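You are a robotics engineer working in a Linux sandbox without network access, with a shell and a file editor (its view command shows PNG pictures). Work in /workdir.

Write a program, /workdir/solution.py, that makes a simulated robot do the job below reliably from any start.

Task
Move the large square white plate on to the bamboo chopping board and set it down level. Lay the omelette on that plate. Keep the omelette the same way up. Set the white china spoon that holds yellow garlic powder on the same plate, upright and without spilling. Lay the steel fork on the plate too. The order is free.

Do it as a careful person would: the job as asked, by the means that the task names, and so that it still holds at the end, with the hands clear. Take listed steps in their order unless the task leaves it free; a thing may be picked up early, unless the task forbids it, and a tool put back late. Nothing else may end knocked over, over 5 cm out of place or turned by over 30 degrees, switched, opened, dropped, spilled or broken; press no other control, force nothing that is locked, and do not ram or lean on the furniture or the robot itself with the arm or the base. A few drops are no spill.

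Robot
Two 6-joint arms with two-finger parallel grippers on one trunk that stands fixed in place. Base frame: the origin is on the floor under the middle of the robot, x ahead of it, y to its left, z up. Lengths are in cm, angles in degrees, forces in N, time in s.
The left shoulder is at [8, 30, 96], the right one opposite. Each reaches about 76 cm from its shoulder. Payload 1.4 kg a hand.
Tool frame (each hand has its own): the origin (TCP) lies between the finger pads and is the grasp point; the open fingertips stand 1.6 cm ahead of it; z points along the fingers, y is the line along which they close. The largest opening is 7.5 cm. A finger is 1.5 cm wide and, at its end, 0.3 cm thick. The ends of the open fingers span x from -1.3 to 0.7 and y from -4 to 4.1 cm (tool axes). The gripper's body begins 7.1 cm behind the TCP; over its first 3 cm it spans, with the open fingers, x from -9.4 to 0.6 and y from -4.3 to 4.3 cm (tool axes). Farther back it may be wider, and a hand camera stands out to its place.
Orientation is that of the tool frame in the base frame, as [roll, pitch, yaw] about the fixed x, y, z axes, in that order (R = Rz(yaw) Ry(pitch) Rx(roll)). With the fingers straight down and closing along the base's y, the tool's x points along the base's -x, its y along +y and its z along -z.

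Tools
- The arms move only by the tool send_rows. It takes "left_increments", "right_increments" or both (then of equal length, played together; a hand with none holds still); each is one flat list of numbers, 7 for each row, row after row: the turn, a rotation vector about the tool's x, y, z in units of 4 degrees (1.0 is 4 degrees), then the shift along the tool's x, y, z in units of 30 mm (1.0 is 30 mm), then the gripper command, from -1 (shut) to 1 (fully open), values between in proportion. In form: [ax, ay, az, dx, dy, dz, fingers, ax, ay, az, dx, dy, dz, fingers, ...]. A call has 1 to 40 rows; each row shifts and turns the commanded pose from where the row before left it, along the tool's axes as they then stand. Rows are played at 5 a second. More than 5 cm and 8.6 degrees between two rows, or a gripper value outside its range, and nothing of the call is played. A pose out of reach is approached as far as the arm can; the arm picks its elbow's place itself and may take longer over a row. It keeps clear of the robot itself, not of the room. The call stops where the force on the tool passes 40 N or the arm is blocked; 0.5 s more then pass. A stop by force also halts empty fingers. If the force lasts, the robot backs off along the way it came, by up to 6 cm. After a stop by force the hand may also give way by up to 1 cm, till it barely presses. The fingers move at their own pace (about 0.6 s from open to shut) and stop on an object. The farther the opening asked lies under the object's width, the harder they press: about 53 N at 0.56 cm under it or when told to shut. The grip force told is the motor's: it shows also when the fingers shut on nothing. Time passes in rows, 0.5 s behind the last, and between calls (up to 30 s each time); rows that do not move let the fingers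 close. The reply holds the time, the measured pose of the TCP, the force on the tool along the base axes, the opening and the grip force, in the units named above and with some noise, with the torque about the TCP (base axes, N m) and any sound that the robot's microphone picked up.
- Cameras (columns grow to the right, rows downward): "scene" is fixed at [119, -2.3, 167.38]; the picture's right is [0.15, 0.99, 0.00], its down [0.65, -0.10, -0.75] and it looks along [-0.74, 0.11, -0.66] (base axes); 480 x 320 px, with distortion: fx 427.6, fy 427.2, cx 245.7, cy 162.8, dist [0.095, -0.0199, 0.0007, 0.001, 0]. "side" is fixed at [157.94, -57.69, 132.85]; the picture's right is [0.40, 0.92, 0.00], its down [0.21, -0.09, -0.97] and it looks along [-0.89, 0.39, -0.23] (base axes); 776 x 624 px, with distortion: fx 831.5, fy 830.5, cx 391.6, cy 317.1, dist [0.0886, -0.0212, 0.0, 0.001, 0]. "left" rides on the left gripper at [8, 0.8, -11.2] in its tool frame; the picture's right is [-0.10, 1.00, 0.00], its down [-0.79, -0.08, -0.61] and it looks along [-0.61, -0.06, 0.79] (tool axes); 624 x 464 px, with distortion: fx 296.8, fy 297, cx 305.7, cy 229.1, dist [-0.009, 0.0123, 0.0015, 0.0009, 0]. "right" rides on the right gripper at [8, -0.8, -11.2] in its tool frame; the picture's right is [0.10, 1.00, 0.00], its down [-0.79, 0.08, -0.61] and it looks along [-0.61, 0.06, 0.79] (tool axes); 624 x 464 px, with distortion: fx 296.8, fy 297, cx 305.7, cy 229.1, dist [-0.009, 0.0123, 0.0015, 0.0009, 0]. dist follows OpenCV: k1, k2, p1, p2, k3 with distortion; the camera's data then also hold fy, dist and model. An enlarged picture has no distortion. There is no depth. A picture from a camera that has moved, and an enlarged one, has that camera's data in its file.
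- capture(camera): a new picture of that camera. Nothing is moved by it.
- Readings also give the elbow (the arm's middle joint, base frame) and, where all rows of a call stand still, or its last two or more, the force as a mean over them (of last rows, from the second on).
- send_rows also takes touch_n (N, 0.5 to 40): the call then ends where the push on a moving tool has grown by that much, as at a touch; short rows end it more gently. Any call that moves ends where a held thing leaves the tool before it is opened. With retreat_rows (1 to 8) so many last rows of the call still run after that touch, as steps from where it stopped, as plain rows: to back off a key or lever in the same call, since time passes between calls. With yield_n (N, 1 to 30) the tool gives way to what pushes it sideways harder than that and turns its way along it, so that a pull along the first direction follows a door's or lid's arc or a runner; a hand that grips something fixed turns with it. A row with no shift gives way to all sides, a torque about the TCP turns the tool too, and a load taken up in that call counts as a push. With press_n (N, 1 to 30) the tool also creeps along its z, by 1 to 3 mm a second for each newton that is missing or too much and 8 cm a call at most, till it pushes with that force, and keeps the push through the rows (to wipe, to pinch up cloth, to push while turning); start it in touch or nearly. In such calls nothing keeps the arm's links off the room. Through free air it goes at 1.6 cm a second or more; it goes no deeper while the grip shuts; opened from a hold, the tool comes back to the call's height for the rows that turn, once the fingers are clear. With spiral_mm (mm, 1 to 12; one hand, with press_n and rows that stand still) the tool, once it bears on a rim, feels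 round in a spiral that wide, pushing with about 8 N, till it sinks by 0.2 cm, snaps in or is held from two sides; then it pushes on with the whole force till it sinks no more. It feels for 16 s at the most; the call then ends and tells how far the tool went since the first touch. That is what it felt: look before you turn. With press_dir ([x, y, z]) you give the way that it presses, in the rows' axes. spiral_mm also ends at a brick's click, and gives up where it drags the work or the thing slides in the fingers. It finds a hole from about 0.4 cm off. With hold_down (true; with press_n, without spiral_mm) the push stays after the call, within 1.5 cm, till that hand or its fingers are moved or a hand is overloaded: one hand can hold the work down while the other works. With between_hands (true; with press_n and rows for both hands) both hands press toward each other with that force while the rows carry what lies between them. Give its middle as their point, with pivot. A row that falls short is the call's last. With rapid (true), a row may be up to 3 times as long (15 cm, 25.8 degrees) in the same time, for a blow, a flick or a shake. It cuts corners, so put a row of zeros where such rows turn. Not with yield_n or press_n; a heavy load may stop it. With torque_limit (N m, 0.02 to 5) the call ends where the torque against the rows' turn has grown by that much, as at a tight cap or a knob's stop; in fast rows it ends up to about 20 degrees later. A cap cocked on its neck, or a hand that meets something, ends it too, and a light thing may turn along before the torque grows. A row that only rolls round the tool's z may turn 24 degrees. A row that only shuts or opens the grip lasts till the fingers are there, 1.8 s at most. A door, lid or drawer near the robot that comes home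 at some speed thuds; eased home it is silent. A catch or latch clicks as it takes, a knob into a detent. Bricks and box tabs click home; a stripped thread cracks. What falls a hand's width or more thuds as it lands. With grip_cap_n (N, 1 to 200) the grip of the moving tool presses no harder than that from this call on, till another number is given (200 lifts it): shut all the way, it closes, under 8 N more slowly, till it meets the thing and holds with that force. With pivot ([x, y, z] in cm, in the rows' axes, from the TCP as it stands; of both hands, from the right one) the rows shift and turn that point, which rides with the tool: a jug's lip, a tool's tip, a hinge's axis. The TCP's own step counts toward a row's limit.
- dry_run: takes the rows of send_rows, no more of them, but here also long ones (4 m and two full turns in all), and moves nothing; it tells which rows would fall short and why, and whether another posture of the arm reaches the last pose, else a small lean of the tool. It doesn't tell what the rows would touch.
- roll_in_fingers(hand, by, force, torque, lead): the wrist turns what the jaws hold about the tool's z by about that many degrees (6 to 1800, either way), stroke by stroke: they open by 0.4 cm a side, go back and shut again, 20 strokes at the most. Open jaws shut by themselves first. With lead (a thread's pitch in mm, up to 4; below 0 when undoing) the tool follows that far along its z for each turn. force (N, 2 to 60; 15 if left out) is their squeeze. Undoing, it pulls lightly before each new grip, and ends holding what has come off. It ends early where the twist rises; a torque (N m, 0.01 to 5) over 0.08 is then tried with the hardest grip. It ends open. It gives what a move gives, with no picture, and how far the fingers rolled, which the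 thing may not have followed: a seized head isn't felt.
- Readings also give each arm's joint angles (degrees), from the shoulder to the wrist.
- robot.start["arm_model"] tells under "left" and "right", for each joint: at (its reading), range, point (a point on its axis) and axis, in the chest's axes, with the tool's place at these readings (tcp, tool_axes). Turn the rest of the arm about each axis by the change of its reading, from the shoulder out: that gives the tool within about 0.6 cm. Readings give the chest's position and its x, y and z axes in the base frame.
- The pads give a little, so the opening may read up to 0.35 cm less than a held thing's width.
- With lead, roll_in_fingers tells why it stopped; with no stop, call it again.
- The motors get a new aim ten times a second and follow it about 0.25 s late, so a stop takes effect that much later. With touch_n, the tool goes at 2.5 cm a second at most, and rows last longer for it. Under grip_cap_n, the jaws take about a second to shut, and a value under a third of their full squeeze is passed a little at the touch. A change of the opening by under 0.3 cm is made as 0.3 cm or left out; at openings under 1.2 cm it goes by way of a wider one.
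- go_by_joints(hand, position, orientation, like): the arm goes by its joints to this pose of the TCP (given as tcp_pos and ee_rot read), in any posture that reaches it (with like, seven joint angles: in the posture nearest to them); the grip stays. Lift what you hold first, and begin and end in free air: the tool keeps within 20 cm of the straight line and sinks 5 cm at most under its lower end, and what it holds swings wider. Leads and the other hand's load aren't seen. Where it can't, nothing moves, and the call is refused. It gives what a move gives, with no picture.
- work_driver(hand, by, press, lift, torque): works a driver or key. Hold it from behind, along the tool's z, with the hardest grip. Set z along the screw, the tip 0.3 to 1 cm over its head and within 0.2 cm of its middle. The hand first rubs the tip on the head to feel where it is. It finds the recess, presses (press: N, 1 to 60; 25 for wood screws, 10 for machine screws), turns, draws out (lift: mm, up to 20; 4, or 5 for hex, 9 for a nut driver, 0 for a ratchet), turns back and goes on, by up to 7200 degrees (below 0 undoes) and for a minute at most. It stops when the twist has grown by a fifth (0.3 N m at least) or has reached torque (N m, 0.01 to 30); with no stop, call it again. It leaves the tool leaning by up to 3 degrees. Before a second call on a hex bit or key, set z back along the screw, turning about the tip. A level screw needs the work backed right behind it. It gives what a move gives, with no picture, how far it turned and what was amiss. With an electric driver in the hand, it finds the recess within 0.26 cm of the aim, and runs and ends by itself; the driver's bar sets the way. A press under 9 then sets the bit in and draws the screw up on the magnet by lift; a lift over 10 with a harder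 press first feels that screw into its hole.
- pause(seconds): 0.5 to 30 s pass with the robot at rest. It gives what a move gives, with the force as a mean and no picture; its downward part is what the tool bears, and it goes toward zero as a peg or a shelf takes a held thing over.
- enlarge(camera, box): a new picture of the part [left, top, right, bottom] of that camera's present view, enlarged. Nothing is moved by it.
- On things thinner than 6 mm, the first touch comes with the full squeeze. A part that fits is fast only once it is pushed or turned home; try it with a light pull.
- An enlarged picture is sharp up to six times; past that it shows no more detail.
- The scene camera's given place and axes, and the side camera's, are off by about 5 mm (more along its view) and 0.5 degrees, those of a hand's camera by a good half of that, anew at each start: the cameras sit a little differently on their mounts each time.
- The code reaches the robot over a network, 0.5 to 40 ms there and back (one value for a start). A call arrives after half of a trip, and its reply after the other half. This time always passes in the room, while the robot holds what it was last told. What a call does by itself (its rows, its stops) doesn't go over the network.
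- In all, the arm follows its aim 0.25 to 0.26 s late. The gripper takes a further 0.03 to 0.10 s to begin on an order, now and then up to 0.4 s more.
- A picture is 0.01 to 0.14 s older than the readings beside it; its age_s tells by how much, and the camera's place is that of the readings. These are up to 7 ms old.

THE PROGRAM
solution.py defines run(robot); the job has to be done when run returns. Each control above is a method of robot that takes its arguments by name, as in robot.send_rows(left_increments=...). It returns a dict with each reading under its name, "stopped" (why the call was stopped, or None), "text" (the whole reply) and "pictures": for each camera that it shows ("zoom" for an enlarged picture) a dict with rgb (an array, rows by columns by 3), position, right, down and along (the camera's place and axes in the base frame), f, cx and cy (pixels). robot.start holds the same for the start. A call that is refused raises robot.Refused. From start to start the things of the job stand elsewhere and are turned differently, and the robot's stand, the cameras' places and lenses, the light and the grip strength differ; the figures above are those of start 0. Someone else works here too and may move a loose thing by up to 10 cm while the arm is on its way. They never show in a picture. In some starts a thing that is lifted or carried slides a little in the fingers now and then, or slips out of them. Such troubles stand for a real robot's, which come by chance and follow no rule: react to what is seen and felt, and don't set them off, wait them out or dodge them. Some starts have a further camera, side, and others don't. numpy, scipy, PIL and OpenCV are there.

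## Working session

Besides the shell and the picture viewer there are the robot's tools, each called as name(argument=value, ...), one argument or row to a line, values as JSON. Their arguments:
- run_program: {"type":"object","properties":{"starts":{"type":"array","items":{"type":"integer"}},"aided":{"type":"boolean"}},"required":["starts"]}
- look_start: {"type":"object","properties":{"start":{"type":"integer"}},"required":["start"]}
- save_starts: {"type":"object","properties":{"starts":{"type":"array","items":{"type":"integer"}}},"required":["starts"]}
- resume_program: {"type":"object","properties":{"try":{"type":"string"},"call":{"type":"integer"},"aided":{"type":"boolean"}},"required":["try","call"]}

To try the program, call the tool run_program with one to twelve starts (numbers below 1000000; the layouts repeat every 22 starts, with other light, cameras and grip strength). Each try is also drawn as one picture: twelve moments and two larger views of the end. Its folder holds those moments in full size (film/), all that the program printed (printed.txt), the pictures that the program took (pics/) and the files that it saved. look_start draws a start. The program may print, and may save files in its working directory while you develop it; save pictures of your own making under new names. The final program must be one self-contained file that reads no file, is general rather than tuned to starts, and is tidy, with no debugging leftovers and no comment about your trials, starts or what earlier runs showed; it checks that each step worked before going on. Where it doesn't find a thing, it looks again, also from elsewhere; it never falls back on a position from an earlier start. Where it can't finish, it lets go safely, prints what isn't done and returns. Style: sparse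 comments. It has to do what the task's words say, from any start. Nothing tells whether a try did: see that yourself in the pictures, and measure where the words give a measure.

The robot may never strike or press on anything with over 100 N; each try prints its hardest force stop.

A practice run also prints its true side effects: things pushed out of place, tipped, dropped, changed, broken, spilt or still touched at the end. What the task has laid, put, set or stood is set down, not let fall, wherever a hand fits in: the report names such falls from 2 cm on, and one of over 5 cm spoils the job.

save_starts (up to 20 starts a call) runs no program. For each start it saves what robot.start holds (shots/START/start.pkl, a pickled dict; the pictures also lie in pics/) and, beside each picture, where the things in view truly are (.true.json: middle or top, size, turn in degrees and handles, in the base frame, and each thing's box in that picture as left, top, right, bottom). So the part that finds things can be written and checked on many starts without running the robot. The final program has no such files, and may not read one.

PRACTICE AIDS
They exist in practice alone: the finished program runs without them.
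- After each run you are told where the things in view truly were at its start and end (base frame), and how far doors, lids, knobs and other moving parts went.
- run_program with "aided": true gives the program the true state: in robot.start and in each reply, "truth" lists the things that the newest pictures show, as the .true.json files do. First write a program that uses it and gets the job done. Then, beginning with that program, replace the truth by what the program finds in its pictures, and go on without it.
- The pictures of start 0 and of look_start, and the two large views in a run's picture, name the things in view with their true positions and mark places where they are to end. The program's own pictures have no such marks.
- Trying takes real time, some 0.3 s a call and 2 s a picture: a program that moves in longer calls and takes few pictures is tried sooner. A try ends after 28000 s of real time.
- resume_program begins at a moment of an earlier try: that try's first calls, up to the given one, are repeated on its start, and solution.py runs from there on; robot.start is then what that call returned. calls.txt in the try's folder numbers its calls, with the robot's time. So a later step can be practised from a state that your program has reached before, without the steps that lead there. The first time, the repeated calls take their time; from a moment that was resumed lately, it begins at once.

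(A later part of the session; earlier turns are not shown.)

```bash
cd /workdir && cat dev/tp.py dev/mont.py dev/pics.py; ls runs/012_start0 runs/012_start0/film; cut -c1-190 runs/012_start0/printed.txt | head -150
```

```text
import pickle,time
np.set_printoptions(precision=2,suppress=True,linewidth=200)
def truth_poses(things):
    t={x['name']:x for x in things}; o={}
    if 'bamboo chopping board' in t: b=t['bamboo chopping board']; o['board']=flat_pose(*b['centre'][:2],b['foot_top_z'][0],b['yaw'])
    if 'square dinner plate' in t: b=t['square dinner plate']; o['plate']=flat_pose(*b['centre'][:2],b['foot_top_z'][0],b['yaw'])
    if 'fork' in t: b=t['fork']; o['fork']=flat_pose(*b['centre'][:2],b['foot_top_z'][0],b['yaw'])
    if 'china garlic spoon' in t: b=t['china garlic spoon']; o['spoon']=flat_pose(*b['centre'][:2],b['foot_top_z'][0],b['yaw'])@flat_pose(1.8,0,0,0)
    if 'omelette' in t:
        b=t['omelette']; c=np.array(b['corners']); d=c[0]-c[2]; o['omelette']=flat_pose(*b['centre'][:2],b['top_z']-2.3,np.degrees(np.arctan2(d[1],d[0])))
    return o
def dump_view(v):
    return dict(f=v.f,centre=v.centre,p=v.pose.p,R=v.pose.R,rgb=v.rgb.round().astype(np.uint8),free=v.free>0.99,cast=v.cast)
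def load_view(d):
    v=View.__new__(View); v.f=d['f']; v.centre=d['centre']; v.pose=v.given=Pose(d['p'],d['R']); v.rgb=d['rgb'].astype(np.float32); v.free=d['free'].astype(np.float32)
    v.grey=v.rgb.mean(2); v.yellow=yellowness(v.rgb); v.cast=d['cast']; return v
class Logged:
    def __init__(self,robot):
        self.r=robot; self.start=robot.start; self.Refused=robot.Refused; self.log=[]; self.n=0; self.truth={}; self.note(robot.start)
    def note(self,r):
        for t in r.get('truth') or []:
            o=self.truth.get(t['name']); self.truth[t['name']]=t
            if o and t['name'] in('square dinner plate','fork','china garlic spoon','omelette','bamboo chopping board','kitchen scale') and (o['centre'],o.get('tilt'),o.get('yaw'))!=(t['centre'],t.get('tilt'),t.get('yaw')):
                print('      TRUE #%d'%self.n,t['name'],t['centre'],'yaw',t.get('yaw'),'tilt',t.get('tilt'))
    def __getattr__(self,name):
        f=getattr(self.r,name)
        def call(**k):
            r=f(**k); self.n+=1; self.note(r)
            self.log.append((name,k,{a:b for a,b in r.items() if a not in('pictures','truth')}))
            t=r.get('text','')
            if name=='send_rows' and (r.get('stopped') or 'short' in t or 'reach' in t): print('   #%d'%self.n,r.get('stopped'),'|',' '.join(l for l in t.split('\n') if not l.startswith(('left_','right_','chest','time')))[:400])
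            return r
        return call
    def save(self): pickle.dump(self.log,open('calls.pkl','wb'))
import pickle,sys,numpy as np,cv2
from PIL import Image
def mont(ims,cols,name,scale=1):
    h=max(i.shape[0] for i in ims); w=max(i.shape[1] for i in ims)
    rows=(len(ims)+cols-1)//cols
    o=np.zeros((rows*h,cols*w,3),np.uint8)
    for k,i in enumerate(ims):
        o[k//cols*h:k//cols*h+i.shape[0],k%cols*w:k%cols*w+i.shape[1]]=i
    if scale!=1: o=cv2.resize(o,None,fx=scale,fy=scale,interpolation=cv2.INTER_AREA if scale<1 else cv2.INTER_CUBIC)
    Image.fromarray(o).save(name)
if __name__=='__main__':
    for g,r in enumerate([range(0,12),range(12,24)]):
        ims=[]
        for s in r:
            im=pickle.load(open(f'shots/{s}/start.pkl','rb'))['pictures']['scene']['rgb'].copy()
            cv2.putText(im,str(s),(5,20),0,0.7,(255,0,0),2)
            ims.append(im)
        mont(ims,3,f'viz/scenes{g}.png')
import sys,glob,numpy as np,cv2
from PIL import Image
from mont import mont
run=glob.glob(f'/workdir/runs/{int(sys.argv[1]):03d}_*')[0]
fs=sorted(glob.glob(run+'/pics/*.png'))
if sys.argv[2].startswith('-'): fs=fs[int(sys.argv[2]):]
else: fs=[f for n in sys.argv[2:] for f in fs if int(f.split('/')[-1][:3])==int(n)]
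ims=[]
for f in fs:
    im=np.array(Image.open(f).convert('RGB')); cv2.putText(im,f.split('/')[-1][:-4],(5,20),0,0.7,(255,0,0),2); ims.append(im)
mont(ims,3,'/workdir/viz/a.png',0.8 if len(ims)>3 else 1)
runs/012_start0:
calls.pkl
calls.txt
film
film.png
pics
printed.txt
solution.py
views.pkl

runs/012_start0/film:
00_0s.png
01_27s.png
02_46s.png
03_63s.png
04_81s.png
05_96s.png
06_116s.png
07_133s.png
08_161s.png
09_189s.png
10_210s.png
11_242s.png
#2 travel miss [0.03 0.05 0.01] [ 0.2 -0.2  0.2] z=105.01 bias [-0.07  0.07 -0.04  0.14  0.02  0.09] F=[1.1, -1.1, 2.7] o=7.5
#4 travel miss [-0.01 -0.09  0.04] [ 0.  -0.  -0.3] z=105.04 bias [ 0.19 -0.05  0.1  -0.04  0.04  0.02] F=[1.2, -0.7, 2.0] o=7.5
#5 find board 1v (50.28 13.72 90.00 y1) score 0.97 off [1.28 0.72 0.  ] 1
#5 find plate 1v (51.90 -11.05 91.80 y0) score 0.74 off [1.9  0.95 0.  ] 0
#7 find plate 1v (50.95 -11.10 91.80 y0) score 0.84 off [0.95 0.9  0.  ] 0
#7 survey .
#8 grip (7.5,) o=7.5 f=0.0 z=104.99
#10 travel miss [ 0.01  0.09 -0.05] [0.1 0.2 0.3] z=107.95 bias [-0.05 -0.04  0.01  0.05  0.16  0.23] F=[-1.2, 1.0, -1.6] o=7.5
#13 travel miss [ 0.1   0.01 -0.03] [ 0.   0.3 -0.1] z=103.97 bias [-0.24 -0.1   0.14 -0.1  -0.28  0.18] F=[2.3, -0.9, 1.4] o=7.5
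#16 travel miss [0.01 0.02 0.03] [ 0.5 -0.2  0.1] z=104.03 bias [-0.12  0.01  0.07 -0.01  0.14 -0.06] F=[1.7, -2.0, 0.1] o=7.5
#19 travel miss [-0.13  0.13 -0.26] [0.4 0.2 0. ] z=103.74 bias [-0.01  0.16 -0.23 -0.14  0.21 -0.18] F=[-1.4, 2.6, -1.5] o=7.5
#22 travel miss [ 0.06 -0.11  0.05] [-0.6 -0.2  0.6] z=101.05 bias [ 0.03  0.2  -0.21  0.    0.03  0.34] F=[-2.7, 3.4, -2.4] o=7.5
#25 travel miss [ 0.06 -0.06  0.18] [ 0.4 -0.4 -0.2] z=101.18 bias [ 0.16  0.19  0.17 -0.21  0.27  0.07] F=[0.0, -1.8, 0.5] o=7.5
#27 find board 1v (49.34 13.87 90.00 y1) score 0.99 off [0.34 0.87 0.  ] 1
#27 calibrate left [-0.07  0.13  0.68 -3.73 -1.    1.8  -0.25  0.5  -0.18  0.25 -1.43 -0.38 -0.28 -0.1   0.01  0.44 -0.06] [0.35, 0.38, 0.57, 0.18, 0.43, 0.24, 0.51] t=36.0
#28 plate_plan . -> plan m=-0.17 lean=0 bank=78 hold=(-10.96 0.90 2.12 y90) place=(49.99 12.55 91.75 y0)
#29 grip (1.7,) o=1.73 f=0.1 z=101.15
#31 travel miss [ 0.21  0.11 -0.27] [-0.5  0.3  0. ] z=100.62 bias [ 0.02  0.21 -0.18  0.18 -0.11  0.32] F=[-0.6, 5.0, -0.2] o=1.73
#32 find plate 1v (51.00 -11.05 91.80 y1) score 0.83 off [0.01 0.2  0.  ] 1
#33 glide miss [0.17 0.13 0.3 ] [ 0.   0.  -0.2] z=95.19 bias [-0.07  0.7  -0.62  0.74 -0.4  -0.37] F=[0.7, -0.6, 2.6] o=1.73
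#34 settle miss [ 0.14  0.18 -0.06] [0.3 0.1 0.1] z=94.83 bias [-0.11  0.78 -0.86  0.81 -0.51 -0.56] F=[-0.7, 6.0, 0.6] o=1.73
#35 glide miss [-0.39 -0.   -0.19] [ 0.3 -0.2  0.4] z=93.72 bias [ 0.15  0.56 -0.81  0.34  0.16 -0.03] F=[-1.9, 5.1, 0.5] o=1.73
#36 settle miss [-0.08 -0.08 -0.09] [ 0.1 -0.1  0.1] z=93.83 bias [ 0.15  0.33 -0.75  0.28  0.35  0.04] F=[-0.6, -2.1, -0.2] o=1.73
#37 find plate 1v (51.05 -11.10 91.80 y0) score 0.82 off [0.06 0.15 0.  ] -0
#38 grip (0, 200) o=0.42 f=53.2 z=93.65
      TRUE #39 square dinner plate [50.7, -12.0, 96.5] yaw -91.0 tilt 2
#39 glide miss [ 0.04 -0.13  1.35] [-1.2 -1.4  1. ] z=96.70 bias [ 0.15  0.69  0.35  0.25  1.42 -0.05] F=[0.5, -1.3, -3.8] o=0.42
      TRUE #40 square dinner plate [50.5, -12.3, 94.5] yaw -93.0 tilt 1
#40 settle miss [-0.12 -0.1  -0.24] [ 0.3  0.5 -0.6] z=95.12 bias [0.14 0.75 0.14 0.2  0.91 0.02] F=[0.2, -0.5, -3.6] o=0.42
      TRUE #41 square dinner plate [49.6, 11.1, 93.6] yaw -93.0 tilt 2
      TRUE #42 square dinner plate [49.7, 11.2, 94.4] yaw -93.0 tilt 1
#42 settle miss [ 0.02  0.04 -0.12] [ 0.   0.2 -0.1] z=95.19 bias [ 0.02 -0.    0.17 -0.57  0.17  0.02] F=[0.8, -2.1, -6.5] o=0.42
#43 find board 1v (53.82 13.67 90.00 y91) score 0.74 off [ 3.88 -0.08  0.  ] -89
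      TRUE #44 square dinner plate [53.4, 11.3, 94.7] yaw -93.0 tilt 1
#44 settle miss [-0.2  0.1  0.1] [-0.4 -0.1 -0. ] z=95.40 bias [-0.01  0.5  -0.22 -0.63  0.16  0.28] F=[-4.4, 2.6, -3.4] o=0.42
      TRUE #45 square dinner plate [53.7, 11.0, 93.1] yaw -93.0 tilt 0
#45 glide miss [ 0.06 -0.22  0.17] [-0.  -0.3 -0.1] z=93.78 bias [-0.01  0.5  -0.22 -0.63  0.16  0.28] F=[-0.6, 0.0, -1.7] o=0.42
      TRUE #47 square dinner plate [53.7, 11.0, 93.0] yaw -93.0 tilt 0
#47 grip (1.7,) o=1.72 f=0.0 z=93.86
#48 glide miss [ 0.1   0.07 -0.08] [0.  0.3 0.1] z=94.72 bias [0. 0. 0. 0. 0. 0.] F=[2.9, -1.6, -2.3] o=1.72
#49 glide miss [-0.03  0.04 -0.17] [0.2 0.1 0.1] z=100.55 bias [-0.06 -0.18 -0.09  0.04  0.08  0.02] F=[0.7, -0.1, -2.6] o=1.72
#50 grip (7.5,) o=7.47 f=0.0 z=100.63
#52 travel miss [-0.13 -0.15  0.26] [ 0.1 -0.3 -0.5] z=105.26 bias [ 0.07 -0.06  0.19 -0.2   0.16 -0.16] F=[-4.8, 0.8, -1.9] o=7.47
#54 find plate 2v (54.67 11.82 91.80 y88) score 0.82 off [0.03 0.06 0.1 ] 1
#54 move_plate .
#56 travel miss [ 0.12 -0.05 -0.2 ] [0.  0.3 0.2] z=104.80 bias [ 0.04 -0.48  0.42 -0.28  0.25  0.03] F=[4.9, -1.1, 2.6] o=7.47
#59 travel miss [ 0.12  0.03 -0.12] [-0.1  0.1 -0.1] z=104.88 bias [-0.07 -0.78  0.63 -0.31  0.22  0.03] F=[3.9, 0.4, 3.0] o=7.47
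#62 travel miss [-0.1   0.07  0.12] [ 0.1 -0.7  0.2] z=105.12 bias [-0.37 -0.23  0.52 -0.17  0.17 -0.15] F=[0.8, -0.6, 1.3] o=7.47
#63 find omelette 3v (47.46 33.79 90.00 y25) score 0.86 off [0.06 0.04 0.  ] 2
#63 find spoon 3v (58.56 33.31 90.00 y106) score 0.68 off [0.07 0.37 0.  ] 6
#63 find fork 3v (35.55 42.62 90.03 y-87) score 0.67 off [-0.73 -0.7   0.03] -170
#63 seek . .
#63 laying_plan . left omelette -> plan m=-0.15 lean=30 bank=0 hold=(-0.39 0.00 1.91 y-180) place=(53.55 8.82 92.80 y-20)
#63 laying_plan . left spoon -> plan m=-0.47 lean=40 bank=0 hold=(0.46 0.17 1.84 y20) place=(55.25 14.80 92.80 y160)
#63 laying_plan . left fork -> plan m=-0.18 lean=30 bank=0 hold=(-0.11 0.00 1.88 y-0) place=(56.68 18.64 94.13 y160)
#63 next_thing . -> omelette
#63 laying_plan . left omelette -> plan m=-0.15 lean=30 bank=0 hold=(-0.39 0.00 1.91 y-180) place=(53.55 8.82 92.80 y-20)
#65 travel miss [-0.25 -0.04  0.11] [-0.3  0.1 -0.5] z=97.62 bias [-0.35  0.19  0.23 -0.32 -0.23 -0.47] F=[-6.1, 0.9, -2.6] o=7.47
#66 find omelette 1v (47.52 33.85 90.00 y23) score 0.93 off [0.12 0.1  0.  ] 0
#67 find spoon 2v (58.68 33.03 90.00 y96) score 0.79 off [0.19 0.09 0.  ] -4
#67 find fork 2v (35.45 54.17 90.03 y-86) score 0.40 off [-0.83 10.85  0.03] -169
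#67 laying_plan . left omelette -> plan m=-0.14 lean=30 bank=0 hold=(-0.39 -0.00 1.91 y-180) place=(53.55 8.82 92.80 y-20)
#69 travel miss [ 0.05 -0.24 -0.08] [-0.1  0.  -0.1] z=97.43 bias [-0.2   0.08  0.24 -0.29 -0.23 -0.27] F=[-5.9, 0.0, -2.4] o=7.47
#70 find omelette 1v (47.58 34.09 90.00 y25) score 0.93 off [0.18 0.34 0.  ] 2
#71 find spoon 2v (58.60 33.07 90.00 y98) score 0.73 off [0.11 0.13 0.  ] -2
#71 find fork 2v (35.60 51.87 90.03 y-82) score 0.35 off [-0.68  8.55  0.03] -165
#71 close_in . omelette -> plan m=-0.14 lean=30 bank=0 hold=(-0.39 -0.00 1.91 y-180) place=(53.55 8.82 92.80 y-20)
#72 grip (7.5,) o=7.47 f=0.1 z=97.43
#73 glide miss [ 0.12 -0.16  0.13] [ 0.2 -0.1 -0.3] z=94.84 bias [-0.08  0.    0.53 -0.42 -0.1  -0.32] F=[0.7, -0.9, 1.2] o=7.47
#74 find omelette 1v (47.70 33.91 90.00 y23) score 0.92 off [0.3  0.16 0.  ] 0
#75 glide miss [-0.06  0.1  -0.01] [-0.2 -0.1  0.5] z=92.60 bias [-0.11  0.1   0.37 -0.36 -0.13 -0.04] F=[0.5, -1.2, 0.8] o=7.47
#76 glide miss [0.   0.08 0.02] [-0.1 -0.1  0.1] z=91.93 bias [-0.11  0.1   0.37 -0.36 -0.13 -0.04] F=[0.2, -0.4, 1.5] o=7.47
#76 lower miss [0.   0.08 0.02] [-0.1 -0.1  0.1] z=91.93 bias [-0.11  0.1   0.37 -0.36 -0.13 -0.04] F=[0.2, -0.4, 1.5] o=7.47
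#77 grip (3.9, 6) o=3.76 f=1.7 z=91.73
#77 look_at_hold (-0.44 0.05 1.73 y180)
      TRUE #78 omelette [46.2, 33.0, 92.7] yaw None tilt None
#78 glide miss [-0.24  0.06 -0.82] [-0.   1.2  0.1] z=94.15 bias [-0.11 -0.49 -0.09 -0.24 -0.13 -0.04] F=[0.7, 0.1, -2.8] o=3.76
      TRUE #79 omelette [52.1, 8.3, 96.5] yaw None tilt None
#79 look_at_hold (-0.44 0.05 1.73 y180)
      TRUE #80 omelette [52.3, 8.2, 96.3] yaw None tilt None
#80 glide miss [0.1  0.12 0.15] [0.1 0.  0.2] z=97.85 bias [-0.17  0.22 -0.49 -0.2   0.11  0.11] F=[-5.8, 2.4, -2.1] o=3.74
      TRUE #81 omelette [52.3, 8.1, 93.6] yaw None tilt None
#81 glide miss [ 0.14  0.06 -0.39] [0.1 0.4 0. ] z=95.00 bias [-0.18 -0.31 -0.23 -0.22  0.08  0.11] F=[5.7, -2.2, 2.0] o=3.74
#82 glide miss [ 0.16  0.12 -0.04] [ 0.1 -0.1  0.1] z=94.65 bias [-0.18 -0.31 -0.23 -0.22  0.08  0.11] F=[6.2, -2.6, 2.3] o=3.76
#82 lower miss [ 0.16  0.12 -0.04] [ 0.1 -0.1  0.1] z=94.65 bias [-0.18 -0.31 -0.23 -0.22  0.08  0.11] F=[6.2, -2.6, 2.3] o=3.76
      TRUE #83 omelette [52.3, 8.1, 93.5] yaw None tilt None
#83 grip (6.6000000000000005,) o=6.57 f=0.1 z=94.62
#84 glide miss [0.05 0.03 0.2 ] [-0.1 -0.4  0.1] z=97.42 bias [-0.18 -0.31 -0.23 -0.22  0.08  0.11] F=[-4.4, 2.0, -2.1] o=6.57
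#85 glide miss [0.11 0.04 0.25] [-0.2 -0.5 -0.1] z=100.46 bias [-0.17 -0.1  -0.27  0.03  0.07  0.1 ] F=[-7.4, 3.4, -5.5] o=6.57
#86 grip (7.5,) o=7.46 f=0.0 z=100.62
#87 find omelette 1v (53.01 9.18 92.80 y162) score 0.90 off [-0.24  0.33  0.3 ] -6
#87 lay . omelette
#87 laying_plan . left spoon -> plan m=-1.23 lean=40 bank=0 hold=(0.42 0.24 1.84 y30) place=(55.67 15.93 92.83 y160)
#87 laying_plan . left fork -> plan m=-0.18 lean=30 bank=0 hold=(-0.11 0.00 1.88 y-0) place=(56.68 18.64 94.13 y160)
#87 next_thing . -> spoon
#87 laying_plan . left spoon -> plan m=-1.23 lean=40 bank=0 hold=(0.42 0.24 1.84 y30) place=(55.67 15.93 92.83 y160)
#89 travel miss [ 0.05 -0.2   0.68] [ 0.3 -0.7  0.1] z=97.82 bias [-0.04  0.49 -0.17  0.12  0.28  0.45] F=[-1.4, -1.2, 0.7] o=7.46
#90 find spoon 1v (58.84 33.15 90.00 y102) score 0.87 off [0.35 0.21 0.  ] 2
#91 close_in . spoon -> plan m=-1.23 lean=40 bank=0 hold=(0.42 0.24 1.84 y30) place=(55.67 15.93 92.83 y160)
#92 grip (6.0,) o=6.16 f=0.1 z=97.75
#93 glide miss [-0.04  0.1  -0.1 ] [ 0.  -0.1 -0.7] z=94.54 bias [-0.07  0.42 -0.09 -0.13  0.02 -0.29] F=[-5.3, -1.2, -0.9] o=6.16
#94 find spoon 1v (58.72 33.11 90.00 y103) score 0.82 off [0.23 0.17 0.  ] 3
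#95 glide miss [-0.12  0.14 -0.4 ] [-0.4  0.7 -0.1] z=92.14 bias [-0.16 -0.11  0.23 -0.63 -0.29 -0.55] F=[5.2, 2.3, 0.8] o=6.16
#96 glide miss [-0.11  0.15 -0.12] [-0.4  0.3  0.3] z=91.73 bias [-0.16 -0.11  0.23 -0.63 -0.29 -0.55] F=[4.8, 2.2, 1.6] o=6.15
#96 lower miss [-0.11  0.15 -0.12] [-0.4  0.3  0.3] z=91.73 bias [-0.16 -0.11  0.23 -0.63 -0.29 -0.55] F=[4.8, 2.2, 1.6] o=6.15
#97 grip (0, 15) o=4.29 f=11.5 z=91.74
#98 find spoon 1v (59.00 32.91 90.00 y113) score 0.65 off [ 0.51 -0.03  0.  ] 13
#98 look_at_hold (0.93 0.24 1.74 y20)
      TRUE #99 china garlic spoon [57.7, 30.4, 92.1] yaw 100.0 tilt 1
#99 glide miss [-0.18  0.07 -0.75] [-0.2  0.7  0.4] z=92.43 bias [-0.16 -0.14 -0.79  0.09 -0.29 -0.54] F=[-1.8, 0.1, -2.6] o=4.29
      TRUE #100 china garlic spoon [54.3, 13.8, 96.7] yaw 137.0 tilt 0
#101 find spoon 1v (54.57 15.88 95.12 y154) score 0.66 off [ 0.65  0.1  -0.08] 17
#101 look_at_hold (0.91 0.25 1.74 y16)
      TRUE #102 china garlic spoon [54.3, 13.4, 96.6] yaw 133.0 tilt 0
#102 glide miss [0.13 0.14 0.28] [-0.1 -0.4  0.3] z=96.80 bias [-0.17  0.04 -0.48 -0.04 -0.13 -0.16] F=[-0.4, -1.2, 0.1] o=4.29
      TRUE #103 china garlic spoon [54.2, 13.4, 95.8] yaw 133.0 tilt 0
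#103 glide miss [0.06 0.04 0.58] [-0.  -0.4  0.1] z=95.92 bias [-0.1   0.33  0.01 -0.48 -0.1  -0.17] F=[-0.7, 0.3, 1.1] o=4.29
      TRUE #104 china garlic spoon [54.1, 13.5, 94.4] yaw 133.0 tilt 0
#104 glide miss [-0.03  0.12 -0.07] [ 0.1 -0.   0.1] z=94.57 bias [-0.1   0.33  0.01 -0.48 -0.1  -0.17] F=[-1.4, 0.0, 1.4] o=4.29
#104 lower miss [-0.03  0.12 -0.07] [ 0.1 -0.   0.1] z=94.57 bias [-0.1   0.33  0.01 -0.48 -0.1  -0.17] F=[-1.4, 0.0, 1.4] o=4.29
      TRUE #105 omelette [52.3, 8.1, 93.4] yaw None tilt None
      TRUE #105 china garlic spoon [54.1, 13.5, 93.9] yaw 133.0 tilt 0
#105 grip (5.19,) o=5.19 f=0.1 z=94.38
#106 glide miss [ 0.11  0.06 -0.66] [0.2 0.4 0.1] z=96.32 bias [-0.1   0.33  0.01 -0.48 -0.1  -0.17] F=[0.3, -0.3, -1.8] o=5.19
#107 glide miss [ 0.21  0.09 -0.35] [-0.   0.3  0. ] z=99.33 bias [-0.17 -0.16  0.11 -0.32 -0.13 -0.21] F=[3.5, -1.6, 0.0] o=5.19
#108 grip (7.5,) o=7.49 f=0.1 z=99.29
#109 find spoon 1v (53.40 15.99 92.80 y136) score 0.75 off [-0.41  0.42  0.4 ] 3
#109 lay . spoon
#109 laying_plan . left fork -> plan m=-0.32 lean=30 bank=0 hold=(-0.11 0.00 1.88 y-0) place=(56.68 18.64 94.13 y160)
#109 next_thing . -> fork
#109 laying_plan . left fork -> plan m=-0.32 lean=30 bank=0 hold=(-0.11 0.00 1.88 y-0) place=(56.68 18.64 94.13 y160)
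      TRUE #111 fork [37.4, 34.3, 91.1] yaw 83.0 tilt 0
#111 travel miss [ 0.05  0.19 -0.04] [ 0.1  0.  -0.1] z=97.47 bias [-0.2  -0.32  0.21 -0.09 -0.1  -0.49] F=[2.9, 0.5, 0.3] o=7.49
#112 find fork 1v (33.60 61.52 90.03 y101) score 0.11 off [-4.7  26.49  0.03] 17
#112 close_in . fork !! Lost the fork is not to be seen
#112 lay . fork !! Lost the fork is not to be seen
#112 recover .
#114 travel miss [-0.35  0.19  0.08] [-0.1  0.2  0.8] z=105.08 bias [-0.3   0.11 -0.21 -0.29  0.06 -0.08] F=[-4.6, 0.4, -2.8] o=7.49
#117 travel miss [ 0.19 -0.27  0.56] [ 0.3 -0.5 -0.4] z=105.56 bias [-0.08 -0.22  1.33 -1.01  0.12 -0.15] F=[0.2, 0.4, 0.5] o=7.49
#120 travel miss [ 0.09  0.24 -0.38] [ 0.  -0.1  0.4] z=104.62 bias [-0.55 -0.11  0.51 -0.21  0.11 -0.38] F=[0.9, 1.5, 1.6] o=7.49
#121 find fork 3v (39.05 34.47 90.03 y80) score 0.56 off [ 0.75 -0.56  0.03] -3
#121 seek . .
#121 laying_plan . left fork -> plan m=-0.29 lean=30 bank=0 hold=(-0.89 0.00 1.88 y-180) place=(57.62 18.29 94.08 y-20)
#121 next_thing . -> fork
#121 laying_plan . left fork -> plan m=-0.29 lean=30 bank=0 hold=(-0.89 0.00 1.88 y-180) place=(57.62 18.29 94.08 y-20)
#123 travel miss [-0.22 -0.06 -0.26] [-0.2  0.2 -0.4] z=97.25 bias [-0.42  0.2  -0.3   0.29 -0.06 -0.68] F=[-3.0, 1.7, -1.2] o=7.49
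#124 find fork 1v (38.50 35.82 90.03 y84) score 0.61 off [0.2  0.79 0.03] 1
#125 laying_plan . left fork -> plan m=-0.32 lean=30 bank=0 hold=(0.61 0.00 1.88 y-180) place=(56.68 18.64 94.20 y-20)
#127 travel miss [ 0.06  0.01 -0.09] [-0.2  0.   0.2] z=97.42 bias [-0.4   0.14 -0.26  0.32 -0.21 -0.58] F=[-0.7, -1.2, -1.2] o=7.49
#128 find fork 1v (38.20 33.72 90.03 y84) score 0.73 off [-0.1  -1.31  0.03] 1
```

```bash
cd /workdir && cut -c1-150 runs/012_start0/printed.txt | tail -n +151 | grep -v "travel miss"; for s in 1 3 7; do echo == $s; grep -E "find|TRUE|!!|lay |seek|recover" runs/012_start$s/printed.txt | cut -c1-130 | head -70; done
```

```text
#129 laying_plan . left fork -> plan m=-0.41 lean=30 bank=0 hold=(0.61 0.00 1.88 y-180) place=(56.68 18.64 94.20 y-20)
#132 find fork 1v (38.25 33.67 90.03 y84) score 0.70 off [-0.05 -1.36  0.03] 1
#133 close_in . fork -> plan m=-0.41 lean=30 bank=0 hold=(0.61 0.00 1.88 y-180) place=(56.68 18.64 94.20 y-20)
#134 grip (2.6,) o=2.74 f=0.1 z=97.79
#135 glide miss [0.19 0.07 0.14] [-0.  -0.5  0.3] z=94.85 bias [-0.43  0.13  0.08  0.08 -0.08 -0.47] F=[0.3, -0.4, 1.7] o=2.74
#136 find fork 1v (38.25 33.67 90.03 y85) score 0.62 off [-0.05 -1.36  0.03] 2
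#137 glide miss [ 0.11 -0.01  0.19] [-0.  -0.2 -0.2] z=92.80 bias [-0.37  0.23  0.3   0.05 -0.09 -0.68] F=[0.4, 0.1, 1.2] o=2.74
#138 glide miss [-0.04  0.07 -0.03] [-0.  -0.1  0.2] z=91.88 bias [-0.37  0.23  0.3   0.05 -0.09 -0.68] F=[-0.7, -0.1, 1.2] o=2.74
#138 lower miss [-0.04  0.07 -0.03] [-0.  -0.1  0.2] z=91.88 bias [-0.37  0.23  0.3   0.05 -0.09 -0.68] F=[-0.7, -0.1, 1.2] o=2.74
      TRUE #139 fork [37.2, 34.3, 91.1] yaw 84.0 tilt 0
#139 grip (0, 30) o=0.64 f=48.1 z=91.74
#140 find fork 1v (35.00 36.02 90.06 y-86) score 0.44 off [-3.1   0.99  0.06] -170
#140 look_at_hold (0.69 0.02 1.71 y-180)
      TRUE #141 fork [37.0, 34.4, 91.8] yaw 84.0 tilt 1
#141 glide miss [-0.16  0.07 -0.34] [-0.   0.7  0.2] z=92.40 bias [-0.37 -0.13  0.13  0.01 -0.09 -0.68] F=[-1.4, -1.0, -2.5] o=0.64
      TRUE #142 fork [56.4, 17.3, 96.3] yaw -20.0 tilt 3
#143 find fork 1v (58.69 19.52 95.25 y175) score 0.44 off [1.36 1.46 0.65] -165
#143 look_at_hold (0.69 0.02 1.71 y-180)
      TRUE #144 fork [56.9, 17.3, 96.3] yaw -21.0 tilt 4
#144 glide miss [0.15 0.17 0.13] [0.1 0.2 0.1] z=97.04 bias [-0.35 -0.09  0.47 -0.1  -0.16 -0.14] F=[-6.2, 1.4, -2.0] o=0.64
      TRUE #145 fork [56.7, 17.4, 95.4] yaw -21.0 tilt 2
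#145 glide miss [-0.18  0.15 -0.56] [0.3 0.9 0.1] z=96.06 bias [-0.33 -0.38  0.18 -0.3  -0.14 -0.15] F=[5.1, -0.1, 0.4] o=0.64
      TRUE #146 fork [56.7, 17.3, 95.2] yaw -21.0 tilt 1
#146 glide miss [-0.1   0.23 -0.04] [0.1 0.3 0.2] z=95.88 bias [-0.33 -0.38  0.18 -0.3  -0.14 -0.15] F=[2.8, -1.0, 1.0] o=0.64
#146 lower miss [-0.1   0.23 -0.04] [0.1 0.3 0.2] z=95.88 bias [-0.33 -0.38  0.18 -0.3  -0.14 -0.15] F=[2.8, -1.0, 1.0] o=0.64
      TRUE #147 fork [56.6, 17.2, 94.8] yaw -21.0 tilt 8
#147 grip (1.7000000000000002,) o=1.74 f=0.1 z=95.89
#148 glide miss [-0.02  0.05  0.53] [-0.  -0.4  0.1] z=99.02 bias [-0.33 -0.38  0.18 -0.3  -0.14 -0.15] F=[-7.7, 1.3, -3.2] o=1.74
#149 glide miss [ 0.06  0.02 -0.  ] [ 0.  -0.2  0.2] z=101.49 bias [-0.21 -0.21 -0.17  0.07  0.01  0.01] F=[0.9, 0.0, -1.3] o=1.74
#150 grip (7.5,) o=7.5 f=0.1 z=101.87
#151 find fork 1v (56.63 19.04 94.23 y-21) score 0.57 off [-0.9   1.08  0.73] -0
#151 lay . fork
#157 find plate 2v (54.72 11.87 91.80 y88) score 0.79 off [0.08 0.11 0.1 ] 1
#157 find omelette 2v (53.35 9.04 92.80 y159) score 0.82 off [0.1  0.19 0.3 ] -9
#157 find spoon 2v (53.80 15.71 92.80 y134) score 0.71 off [-0.01  0.14  0.4 ] 0
#157 find fork 2v (55.88 18.84 94.30 y-21) score 0.50 off [-1.65  0.88  0.8 ] -0
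#157 inspect .
real 592
== 1
#7 find board 1v (53.52 2.92 90.00 y0) score 0.98 off [-0.48 -0.08  0.  ] 0
#7 find plate 1v (54.45 -22.05 91.80 y1) score 0.79 off [-0.55 -0.05  0.  ] 1
#9 find plate 1v (54.75 -21.50 91.80 y-1) score 0.82 off [-0.25  0.5   0.  ] -1
#29 find board 1v (53.51 3.09 90.00 y0) score 0.99 off [-0.49  0.09  0.  ] 0
#35 find plate 1v (54.70 -21.45 91.80 y-1) score 0.84 off [-0.05  0.33  0.  ] -1
#38 find plate 1v (54.60 -21.50 91.80 y1) score 0.88 off [-0.15  0.28  0.  ] 0
      TRUE #40 square dinner plate [55.0, -22.0, 93.3] yaw -90.0 tilt 1
      TRUE #41 square dinner plate [55.0, -21.9, 94.4] yaw -90.0 tilt 1
      TRUE #42 square dinner plate [54.1, 1.5, 94.6] yaw -77.0 tilt 1
#43 find board 1v (54.39 3.73 90.00 y1) score 0.98 off [0.76 0.52 0.  ] 0
      TRUE #44 square dinner plate [54.2, 1.5, 93.4] yaw -77.0 tilt 1
      TRUE #45 square dinner plate [54.1, 1.5, 93.1] yaw -77.0 tilt 0
      TRUE #46 square dinner plate [54.1, 1.5, 93.0] yaw -77.0 tilt 0
#53 find plate 2v (53.74 1.81 91.80 y13) score 0.78 off [-0.   0.1  0.1] 0
#62 find omelette 3v (51.24 23.15 90.00 y23) score 0.86 off [ 0.2  -0.05  0.  ] 0
#62 find spoon 3v (57.76 30.93 90.00 y112) score 0.80 off [0.16 0.04 0.  ] -2
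#62 find fork 3v (57.70 14.96 94.32 y178) score 0.09 off [ 16.69 -13.89   4.32] -105
#62 seek . .
#65 find omelette 1v (51.30 23.21 90.00 y22) score 0.92 off [0.26 0.01 0.  ] -1
#66 find spoon 2v (57.72 30.97 90.00 y111) score 0.80 off [0.12 0.08 0.  ] -2
#69 find omelette 1v (51.36 23.27 90.00 y22) score 0.90 off [0.32 0.07 0.  ] -1
      TRUE #73 omelette [51.2, 23.0, 92.2] yaw None tilt None
      TRUE #74 omelette [52.1, -1.0, 96.9] yaw None tilt None
      TRUE #75 omelette [52.1, -1.2, 96.1] yaw None tilt None
      TRUE #76 omelette [52.1, -1.2, 93.9] yaw None tilt None
      TRUE #77 omelette [52.2, -1.2, 93.6] yaw None tilt None
      TRUE #78 omelette [52.2, -1.2, 93.5] yaw None tilt None
#82 find omelette 1v (51.15 -0.46 92.86 y150) score 0.89 off [-0.7   0.53  0.36] -8
#82 lay . omelette
#91 find spoon 3v (57.76 30.85 90.00 y112) score 0.77 off [ 0.16 -0.04  0.  ] -1
#91 find fork 3v (58.60 15.16 94.43 y176) score 0.07 off [ 17.59 -13.69   4.43] -106
#91 seek . .
#94 find spoon 1v (57.84 31.01 90.00 y114) score 0.85 off [0.24 0.12 0.  ] 1
#98 find spoon 1v (57.92 31.05 90.00 y114) score 0.85 off [0.32 0.16 0.  ] 1
      TRUE #101 china garlic spoon [58.9, 29.0, 91.5] yaw 112.0 tilt 0
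#102 find spoon 1v (58.16 30.77 90.00 y112) score 0.82 off [ 0.43 -0.13  0.  ] -1
      TRUE #103 china garlic spoon [58.8, 29.0, 92.2] yaw 112.0 tilt 0
      TRUE #104 china garlic spoon [56.4, 4.0, 96.4] yaw 139.0 tilt 1
#105 find spoon 1v (55.02 5.37 94.59 y140) score 0.82 off [ 0.35 -0.03 -0.21] 0
      TRUE #106 china garlic spoon [56.7, 3.9, 95.9] yaw 139.0 tilt 1
      TRUE #107 china garlic spoon [56.6, 3.9, 95.3] yaw 140.0 tilt 0
      TRUE #108 china garlic spoon [56.4, 3.8, 94.2] yaw 139.0 tilt 0
      TRUE #109 china garlic spoon [56.4, 3.8, 93.9] yaw 139.0 tilt 0
      TRUE #110 omelette [52.2, -1.2, 93.4] yaw None tilt None
#113 find spoon 1v (54.02 5.69 92.80 y85) score 0.64 off [-0.65  0.49  0.4 ] -55
#113 lay . spoon
#122 find fork 3v (41.20 28.91 90.03 y-77) score 0.58 off [0.19 0.06 0.03] 0
#122 seek . .
#125 find fork 1v (41.00 30.66 90.03 y-79) score 0.66 off [-0.01  1.81  0.03] -1
#129 find fork 1v (40.95 31.01 90.03 y-77) score 0.67 off [-0.06  2.16  0.03] 0
#133 find fork 1v (41.00 31.06 90.03 y-80) score 0.65 off [-0.01  2.21  0.03] -3
      TRUE #137 fork [41.6, 28.7, 91.1] yaw -80.0 tilt 0
#138 find fork 1v (38.65 31.11 90.06 y86) score 0.55 off [-2.46  2.26  0.06] 166
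      TRUE #139 fork [41.6, 28.7, 91.9] yaw -81.0 tilt 1
      TRUE #140 fork [59.5, 6.2, 96.8] yaw -41.0 tilt 0
#141 find fork 1v (58.60 8.56 95.54 y154) score 0.45 off [-0.51  2.12 -0.16] -165
      TRUE #142 fork [59.5, 6.2, 96.6] yaw -41.0 tilt 0
      TRUE #143 fork [59.6, 6.1, 96.5] yaw -41.0 tilt 0
      TRUE #144 fork [59.6, 6.1, 95.4] yaw -41.0 tilt 1
      TRUE #145 fork [59.4, 5.9, 94.9] yaw -41.0 tilt 10
#149 find fork 1v (57.73 7.82 94.30 y-42) score 0.61 off [-1.29  1.68  0.7 ] -1
#149 lay . fork
#152 find fork 1v (66.23 0.67 93.91 y140) score 0.49 off [ 7.21 -5.47  0.31] -179
#153 close_in . fork !! Trouble there is no safe way to take the fork
#153 lay . fork !! Trouble there is no safe way to take the fork
#153 recover .
#162 find fork 3v (48.25 14.36 94.36 y-2) score 0.22 off [-10.77   8.22   0.76] 38
#162 seek . .
#162 next_thing . !! Lost the fork is not to be found, or cannot be taken
#162 recover .
== 3
#7 find board 1v (53.88 18.88 90.00 y0) score 0.95 off [-0.12  0.88  0.  ] 0
#7 find plate 1v (55.20 -6.30 91.80 y-2) score 0.79 off [0.2 0.7 0. ] -2
#9 find plate 1v (55.55 -6.00 91.80 y1) score 0.84 off [0.55 1.   0.  ] 1
#29 find board 1v (54.36 18.92 90.00 y179) score 0.98 off [0.36 0.92 0.  ] -1
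#35 find plate 1v (55.55 -6.05 91.80 y-1) score 0.83 off [0.05 0.15 0.  ] -1
#41 find plate 1v (55.60 -6.00 91.80 y0) score 0.82 off [0.1 0.2 0. ] -0
      TRUE #42 square dinner plate [55.1, -7.0, 93.1] yaw -90.0 tilt 0
      TRUE #43 square dinner plate [55.1, -6.9, 93.8] yaw -90.0 tilt 1
      TRUE #44 square dinner plate [55.1, -6.8, 94.6] yaw -90.0 tilt 1
      TRUE #45 square dinner plate [54.1, 16.6, 95.5] yaw -89.0 tilt 1
      TRUE #46 square dinner plate [54.1, 16.5, 95.2] yaw -89.0 tilt 0
#47 find board 1v (58.96 16.20 90.00 y87) score 0.72 off [ 4.48 -2.6   0.  ] 87
      TRUE #48 square dinner plate [58.3, 14.0, 95.0] yaw -90.0 tilt 1
      TRUE #49 square dinner plate [58.6, 13.8, 93.1] yaw -89.0 tilt 1
      TRUE #50 square dinner plate [58.6, 13.9, 93.1] yaw -90.0 tilt 0
      TRUE #51 square dinner plate [58.6, 13.9, 93.0] yaw -90.0 tilt 0
#58 find plate 2v (59.06 14.70 91.80 y1) score 0.86 off [-0.02 -0.    0.1 ] 1
#67 find omelette 3v (51.96 38.66 90.00 y22) score 0.88 off [ 0.   -0.14  0.  ] -1
#67 find spoon 3v (62.44 38.68 90.00 y-86) score 0.73 off [-0.02 -0.23  0.  ] 4
#67 find fork 3v (44.00 42.55 90.03 y-89) score 0.58 off [ 0.55 -0.24  0.03] 1
#67 seek . .
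#70 find omelette 1v (52.14 38.72 90.00 y22) score 0.93 off [ 0.18 -0.08  0.  ] -1
#71 find spoon 2v (62.40 38.72 90.00 y-89) score 0.73 off [-0.06 -0.19  0.  ] 1
#71 find fork 2v (43.45 42.80 90.03 y-91) score 0.65 off [-0.    0.01  0.03] -1
#74 find omelette 1v (52.08 38.66 90.00 y22) score 0.92 off [ 0.12 -0.14  0.  ] -1
      TRUE #77 omelette [51.5, 38.1, 91.0] yaw None tilt None
      TRUE #78 omelette [51.3, 38.0, 92.1] yaw None tilt None
      TRUE #79 omelette [57.6, 11.2, 96.4] yaw None tilt None
      TRUE #80 omelette [57.5, 11.2, 95.4] yaw None tilt None
      TRUE #81 omelette [57.6, 11.0, 93.6] yaw None tilt None
      TRUE #82 omelette [57.6, 11.0, 93.5] yaw None tilt None
      TRUE #83 omelette [57.7, 11.0, 93.5] yaw None tilt None
      TRUE #85 omelette [57.7, 11.0, 93.4] yaw None tilt None
#88 find omelette 1v (57.63 11.86 92.80 y167) score 0.92 off [-0.55  0.06  0.4 ] -6
#88 lay . omelette
#91 find spoon 1v (62.36 38.44 90.00 y-92) score 0.77 off [-0.1  -0.47  0.  ] -2
#92 find fork 2v (45.30 43.15 90.03 y-80) score 0.50 off [1.85 0.36 0.03] 10
#95 find spoon 1v (62.48 38.44 90.00 y-97) score 0.76 off [ 0.02 -0.47  0.  ] -7
#96 find fork 2v (37.75 53.70 90.03 y-23) score 0.42 off [-5.7  10.91  0.03] 67
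#99 find spoon 1v (62.44 38.60 90.00 y-93) score 0.80 off [-0.02 -0.31  0.  ] -3
#103 find spoon 1v (62.32 38.48 90.00 y-92) score 0.85 off [-0.14 -0.43  0.  ] -2
      TRUE #106 china garlic spoon [61.9, 40.2, 91.6] yaw -93.0 tilt 0
#107 find spoon 1v (62.56 39.40 90.00 y84) score 0.71 off [ 0.3   0.19 -0.1 ] 177
      TRUE #108 china garlic spoon [62.0, 40.2, 93.0] yaw -93.0 tilt 1
      TRUE #109 china garlic spoon [59.9, 16.8, 97.0] yaw 164.0 tilt 1
#110 find spoon 1v (58.68 17.93 95.45 y-20) score 0.66 off [ 0.03 -0.17 -0.05] 176
      TRUE #111 china garlic spoon [60.2, 16.7, 97.1] yaw 163.0 tilt 0
      TRUE #112 china garlic spoon [60.0, 16.7, 94.1] yaw 163.0 tilt 2
      TRUE #113 china garlic spoon [60.0, 16.7, 94.2] yaw 163.0 tilt 1
      TRUE #114 china garlic spoon [60.0, 16.7, 93.9] yaw 163.0 tilt 0
#118 find spoon 1v (58.41 18.63 92.80 y160) score 0.79 off [-0.35  0.61  0.4 ] -3
#118 lay . spoon
#121 find fork 1v (43.05 43.70 90.03 y-92) score 0.57 off [-0.4   0.91  0.03] -2
#125 find fork 1v (43.60 44.30 90.03 y-90) score 0.77 off [0.15 1.51 0.03] -0
#129 find fork 1v (43.45 43.00 90.03 y-91) score 0.89 off [-0.    0.21  0.03] -1
#133 find fork 1v (43.45 45.05 90.03 y-91) score 0.72 off [-0.    2.26  0.03] -1
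#137 find fork 1v (43.50 43.25 90.03 y-90) score 0.87 off [0.05 0.46 0.03] -0
#138 close_in . fork !! Lost the fork does not stay in place
#138 lay . fork !! Lost the fork does not stay in place
#138 recover .
#147 find fork 3v (43.50 42.55 90.03 y-91) score 0.59 off [ 0.05 -0.24  0.03] -1
#147 seek . .
#150 find fork 1v (43.55 44.85 90.03 y-92) score 0.73 off [0.1  2.06 0.03] -2
#154 find fork 1v (43.50 43.10 90.03 y-91) score 0.87 off [0.05 0.31 0.03] -1
#158 find fork 1v (43.55 45.30 90.03 y-92) score 0.71 off [0.1  2.51 0.03] -2
#162 find fork 1v (43.50 42.75 90.03 y-90) score 0.90 off [ 0.05 -0.04  0.03] -0
#166 find fork 1v (43.55 45.20 90.03 y-91) score 0.70 off [0.1  2.41 0.03] -1
#167 close_in . fork !! Lost the fork does not stay in place
#167 lay . fork !! Lost the fork does not stay in place
#167 recover .
== 7
#5 find board 1v (49.68 13.36 90.00 y0) score 0.92 off [0.68 0.36 0.  ] 0
#5 find plate 1v (51.10 -11.80 91.80 y1) score 0.77 off [1.1 0.2 0. ] 1
#7 find plate 1v (51.50 -11.40 91.80 y0) score 0.82 off [1.5 0.6 0. ] 0
#28 find board 1v (50.51 13.43 90.00 y179) score 0.98 off [1.51 0.43 0.  ] -1
#33 find plate 1v (51.45 -11.45 91.80 y-2) score 0.81 off [0.11 0.24 0.  ] -1
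#36 find plate 1v (51.50 -11.40 91.80 y1) score 0.80 off [0.16 0.29 0.  ] 1
      TRUE #37 square dinner plate [50.1, -12.0, 93.1] yaw -90.0 tilt 0
      TRUE #38 square dinner plate [50.1, -12.0, 93.9] yaw -90.0 tilt 1
      TRUE #39 square dinner plate [50.0, -11.8, 94.4] yaw -90.0 tilt 1
      TRUE #40 square dinner plate [50.1, -11.8, 94.6] yaw -90.0 tilt 1
      TRUE #41 square dinner plate [49.3, 11.5, 94.7] yaw -90.0 tilt 1
#42 find board 1v (54.39 13.23 90.00 y91) score 0.70 off [ 4.   -0.08  0.  ] -89
      TRUE #43 square dinner plate [53.1, 11.3, 94.9] yaw -91.0 tilt 0
      TRUE #44 square dinner plate [53.1, 11.3, 93.1] yaw -91.0 tilt 1
      TRUE #45 square dinner plate [53.1, 11.3, 93.0] yaw -91.0 tilt 0
#53 find plate 2v (54.69 11.64 91.80 y89) score 0.80 off [0.21 0.03 0.1 ] 0
#62 find omelette 3v (47.94 33.29 90.00 y22) score 0.84 off [ 0.   -0.03  0.  ] -0
#62 find spoon 3v (51.60 29.27 91.75 y-142) score 0.23 off [-0.63  0.61  1.75] -6
#62 find fork 3v (44.00 41.33 90.03 y178) score 0.61 off [ 1.25 -0.4   0.03] 1
#62 seek . .
#65 find omelette 1v (47.88 33.23 90.00 y22) score 0.92 off [-0.06 -0.09  0.  ] -0
#66 find fork 2v (43.95 41.28 90.03 y178) score 0.69 off [ 1.2  -0.45  0.03] 1
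#69 find omelette 1v (47.82 33.29 90.00 y23) score 0.93 off [-0.12 -0.03  0.  ] 1
      TRUE #72 omelette [46.5, 33.1, 91.0] yaw None tilt None
      TRUE #73 omelette [46.1, 33.0, 92.7] yaw None tilt None
      TRUE #74 omelette [52.2, 8.6, 96.3] yaw None tilt None
      TRUE #75 omelette [52.2, 8.5, 96.1] yaw None tilt None
      TRUE #76 omelette [52.2, 8.3, 93.6] yaw None tilt None
      TRUE #77 omelette [52.2, 8.3, 93.5] yaw None tilt None
      TRUE #79 omelette [52.2, 8.3, 93.4] yaw None tilt None
#82 find omelette 1v (53.21 8.88 92.80 y159) score 0.90 off [-0.37  0.27  0.3 ] -8
#82 lay . omelette
#91 find spoon 3v (51.80 29.11 91.75 y-135) score 0.36 off [-0.43  0.45  1.75] 1
#91 find fork 3v (43.65 41.33 90.03 y177) score 0.68 off [ 0.9  -0.4   0.03] 0
#91 seek . .
#94 find spoon 1v (50.92 27.39 91.75 y-120) score 0.63 off [-1.31 -1.27  1.75] 16
#95 find fork 2v (44.00 41.38 90.03 y178) score 0.60 off [ 1.25 -0.35  0.03] 1
#98 find spoon 1v (51.32 27.79 91.75 y-136) score 0.41 off [-0.91 -0.87  1.75] -0
#98 close_in . spoon !! Lost the spoon is not to be seen
#98 lay . spoon !! Lost the spoon is not to be seen
#98 recover .
#107 find spoon 3v (51.60 29.43 91.75 y166) score 0.25 off [-0.63  0.77  1.75] -57
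#107 find fork 3v (44.00 41.33 90.03 y178) score 0.67 off [ 1.25 -0.4   0.03] 1
#107 seek . .
#110 find fork 1v (44.90 41.38 90.03 y176) score 0.74 off [ 2.15 -0.35  0.03] -1
#114 find fork 1v (44.20 41.43 90.03 y177) score 0.79 off [ 1.45 -0.3   0.03] 0
#118 find fork 1v (42.80 41.63 90.03 y177) score 0.75 off [ 0.05 -0.1   0.03] 0
#118 lay . fork !! Lost the fork has been moved
#121 recover .
#131 find spoon 3v (51.60 29.43 91.75 y-136) score 0.27 off [-0.63  0.77  1.75] 0
#131 find fork 3v (44.05 41.33 90.03 y178) score 0.62 off [ 1.3  -0.4   0.03] 1
#131 seek . .
#134 find fork 1v (44.85 41.28 90.03 y178) score 0.75 off [ 2.1  -0.45  0.03] 1
#138 find fork 1v (44.10 41.48 90.03 y178) score 0.79 off [ 1.35 -0.25  0.03] 1
#142 find fork 1v (43.65 41.58 90.03 y177) score 0.70 off [ 0.9  -0.15  0.03] 0
      TRUE #145 fork [41.5, 41.4, 91.1] yaw 176.0 tilt 1
#146 find fork 1v (44.75 40.88 90.06 y171) score 0.65 off [ 1.8  -0.85  0.06] -5
      TRUE #147 fork [41.3, 41.3, 91.6] yaw 176.0 tilt 1
      TRUE #148 china garlic spoon [53.0, 27.7, 91.4] yaw -172.0 tilt 0
      TRUE #148 fork [53.7, 19.4, 96.4] yaw 165.0 tilt 1
#149 find fork 1v (56.73 17.21 95.42 y148) score 0.49 off [ 1.62 -2.49  0.22] -16
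      TRUE #150 fork [53.0, 20.2, 95.3] yaw 175.0 tilt 1
      TRUE #151 fork [53.4, 20.2, 95.8] yaw 176.0 tilt 1
      TRUE #152 fork [53.4, 20.2, 95.2] yaw 176.0 tilt 1
      TRUE #153 fork [53.4, 20.2, 95.3] yaw 176.0 tilt 1
      TRUE #154 fork [53.4, 20.0, 95.1] yaw 176.0 tilt 9
#158 find fork 1v (58.83 20.26 94.37 y-4) score 0.38 off [ 4.03 -0.05  0.67] -180
#158 lay . fork !! Lost the fork is not to be seen
#158 recover .
#167 find spoon 3v (36.24 21.99 90.00 y100) score 0.43 off [-16.4   -5.76   0.  ] -88
```

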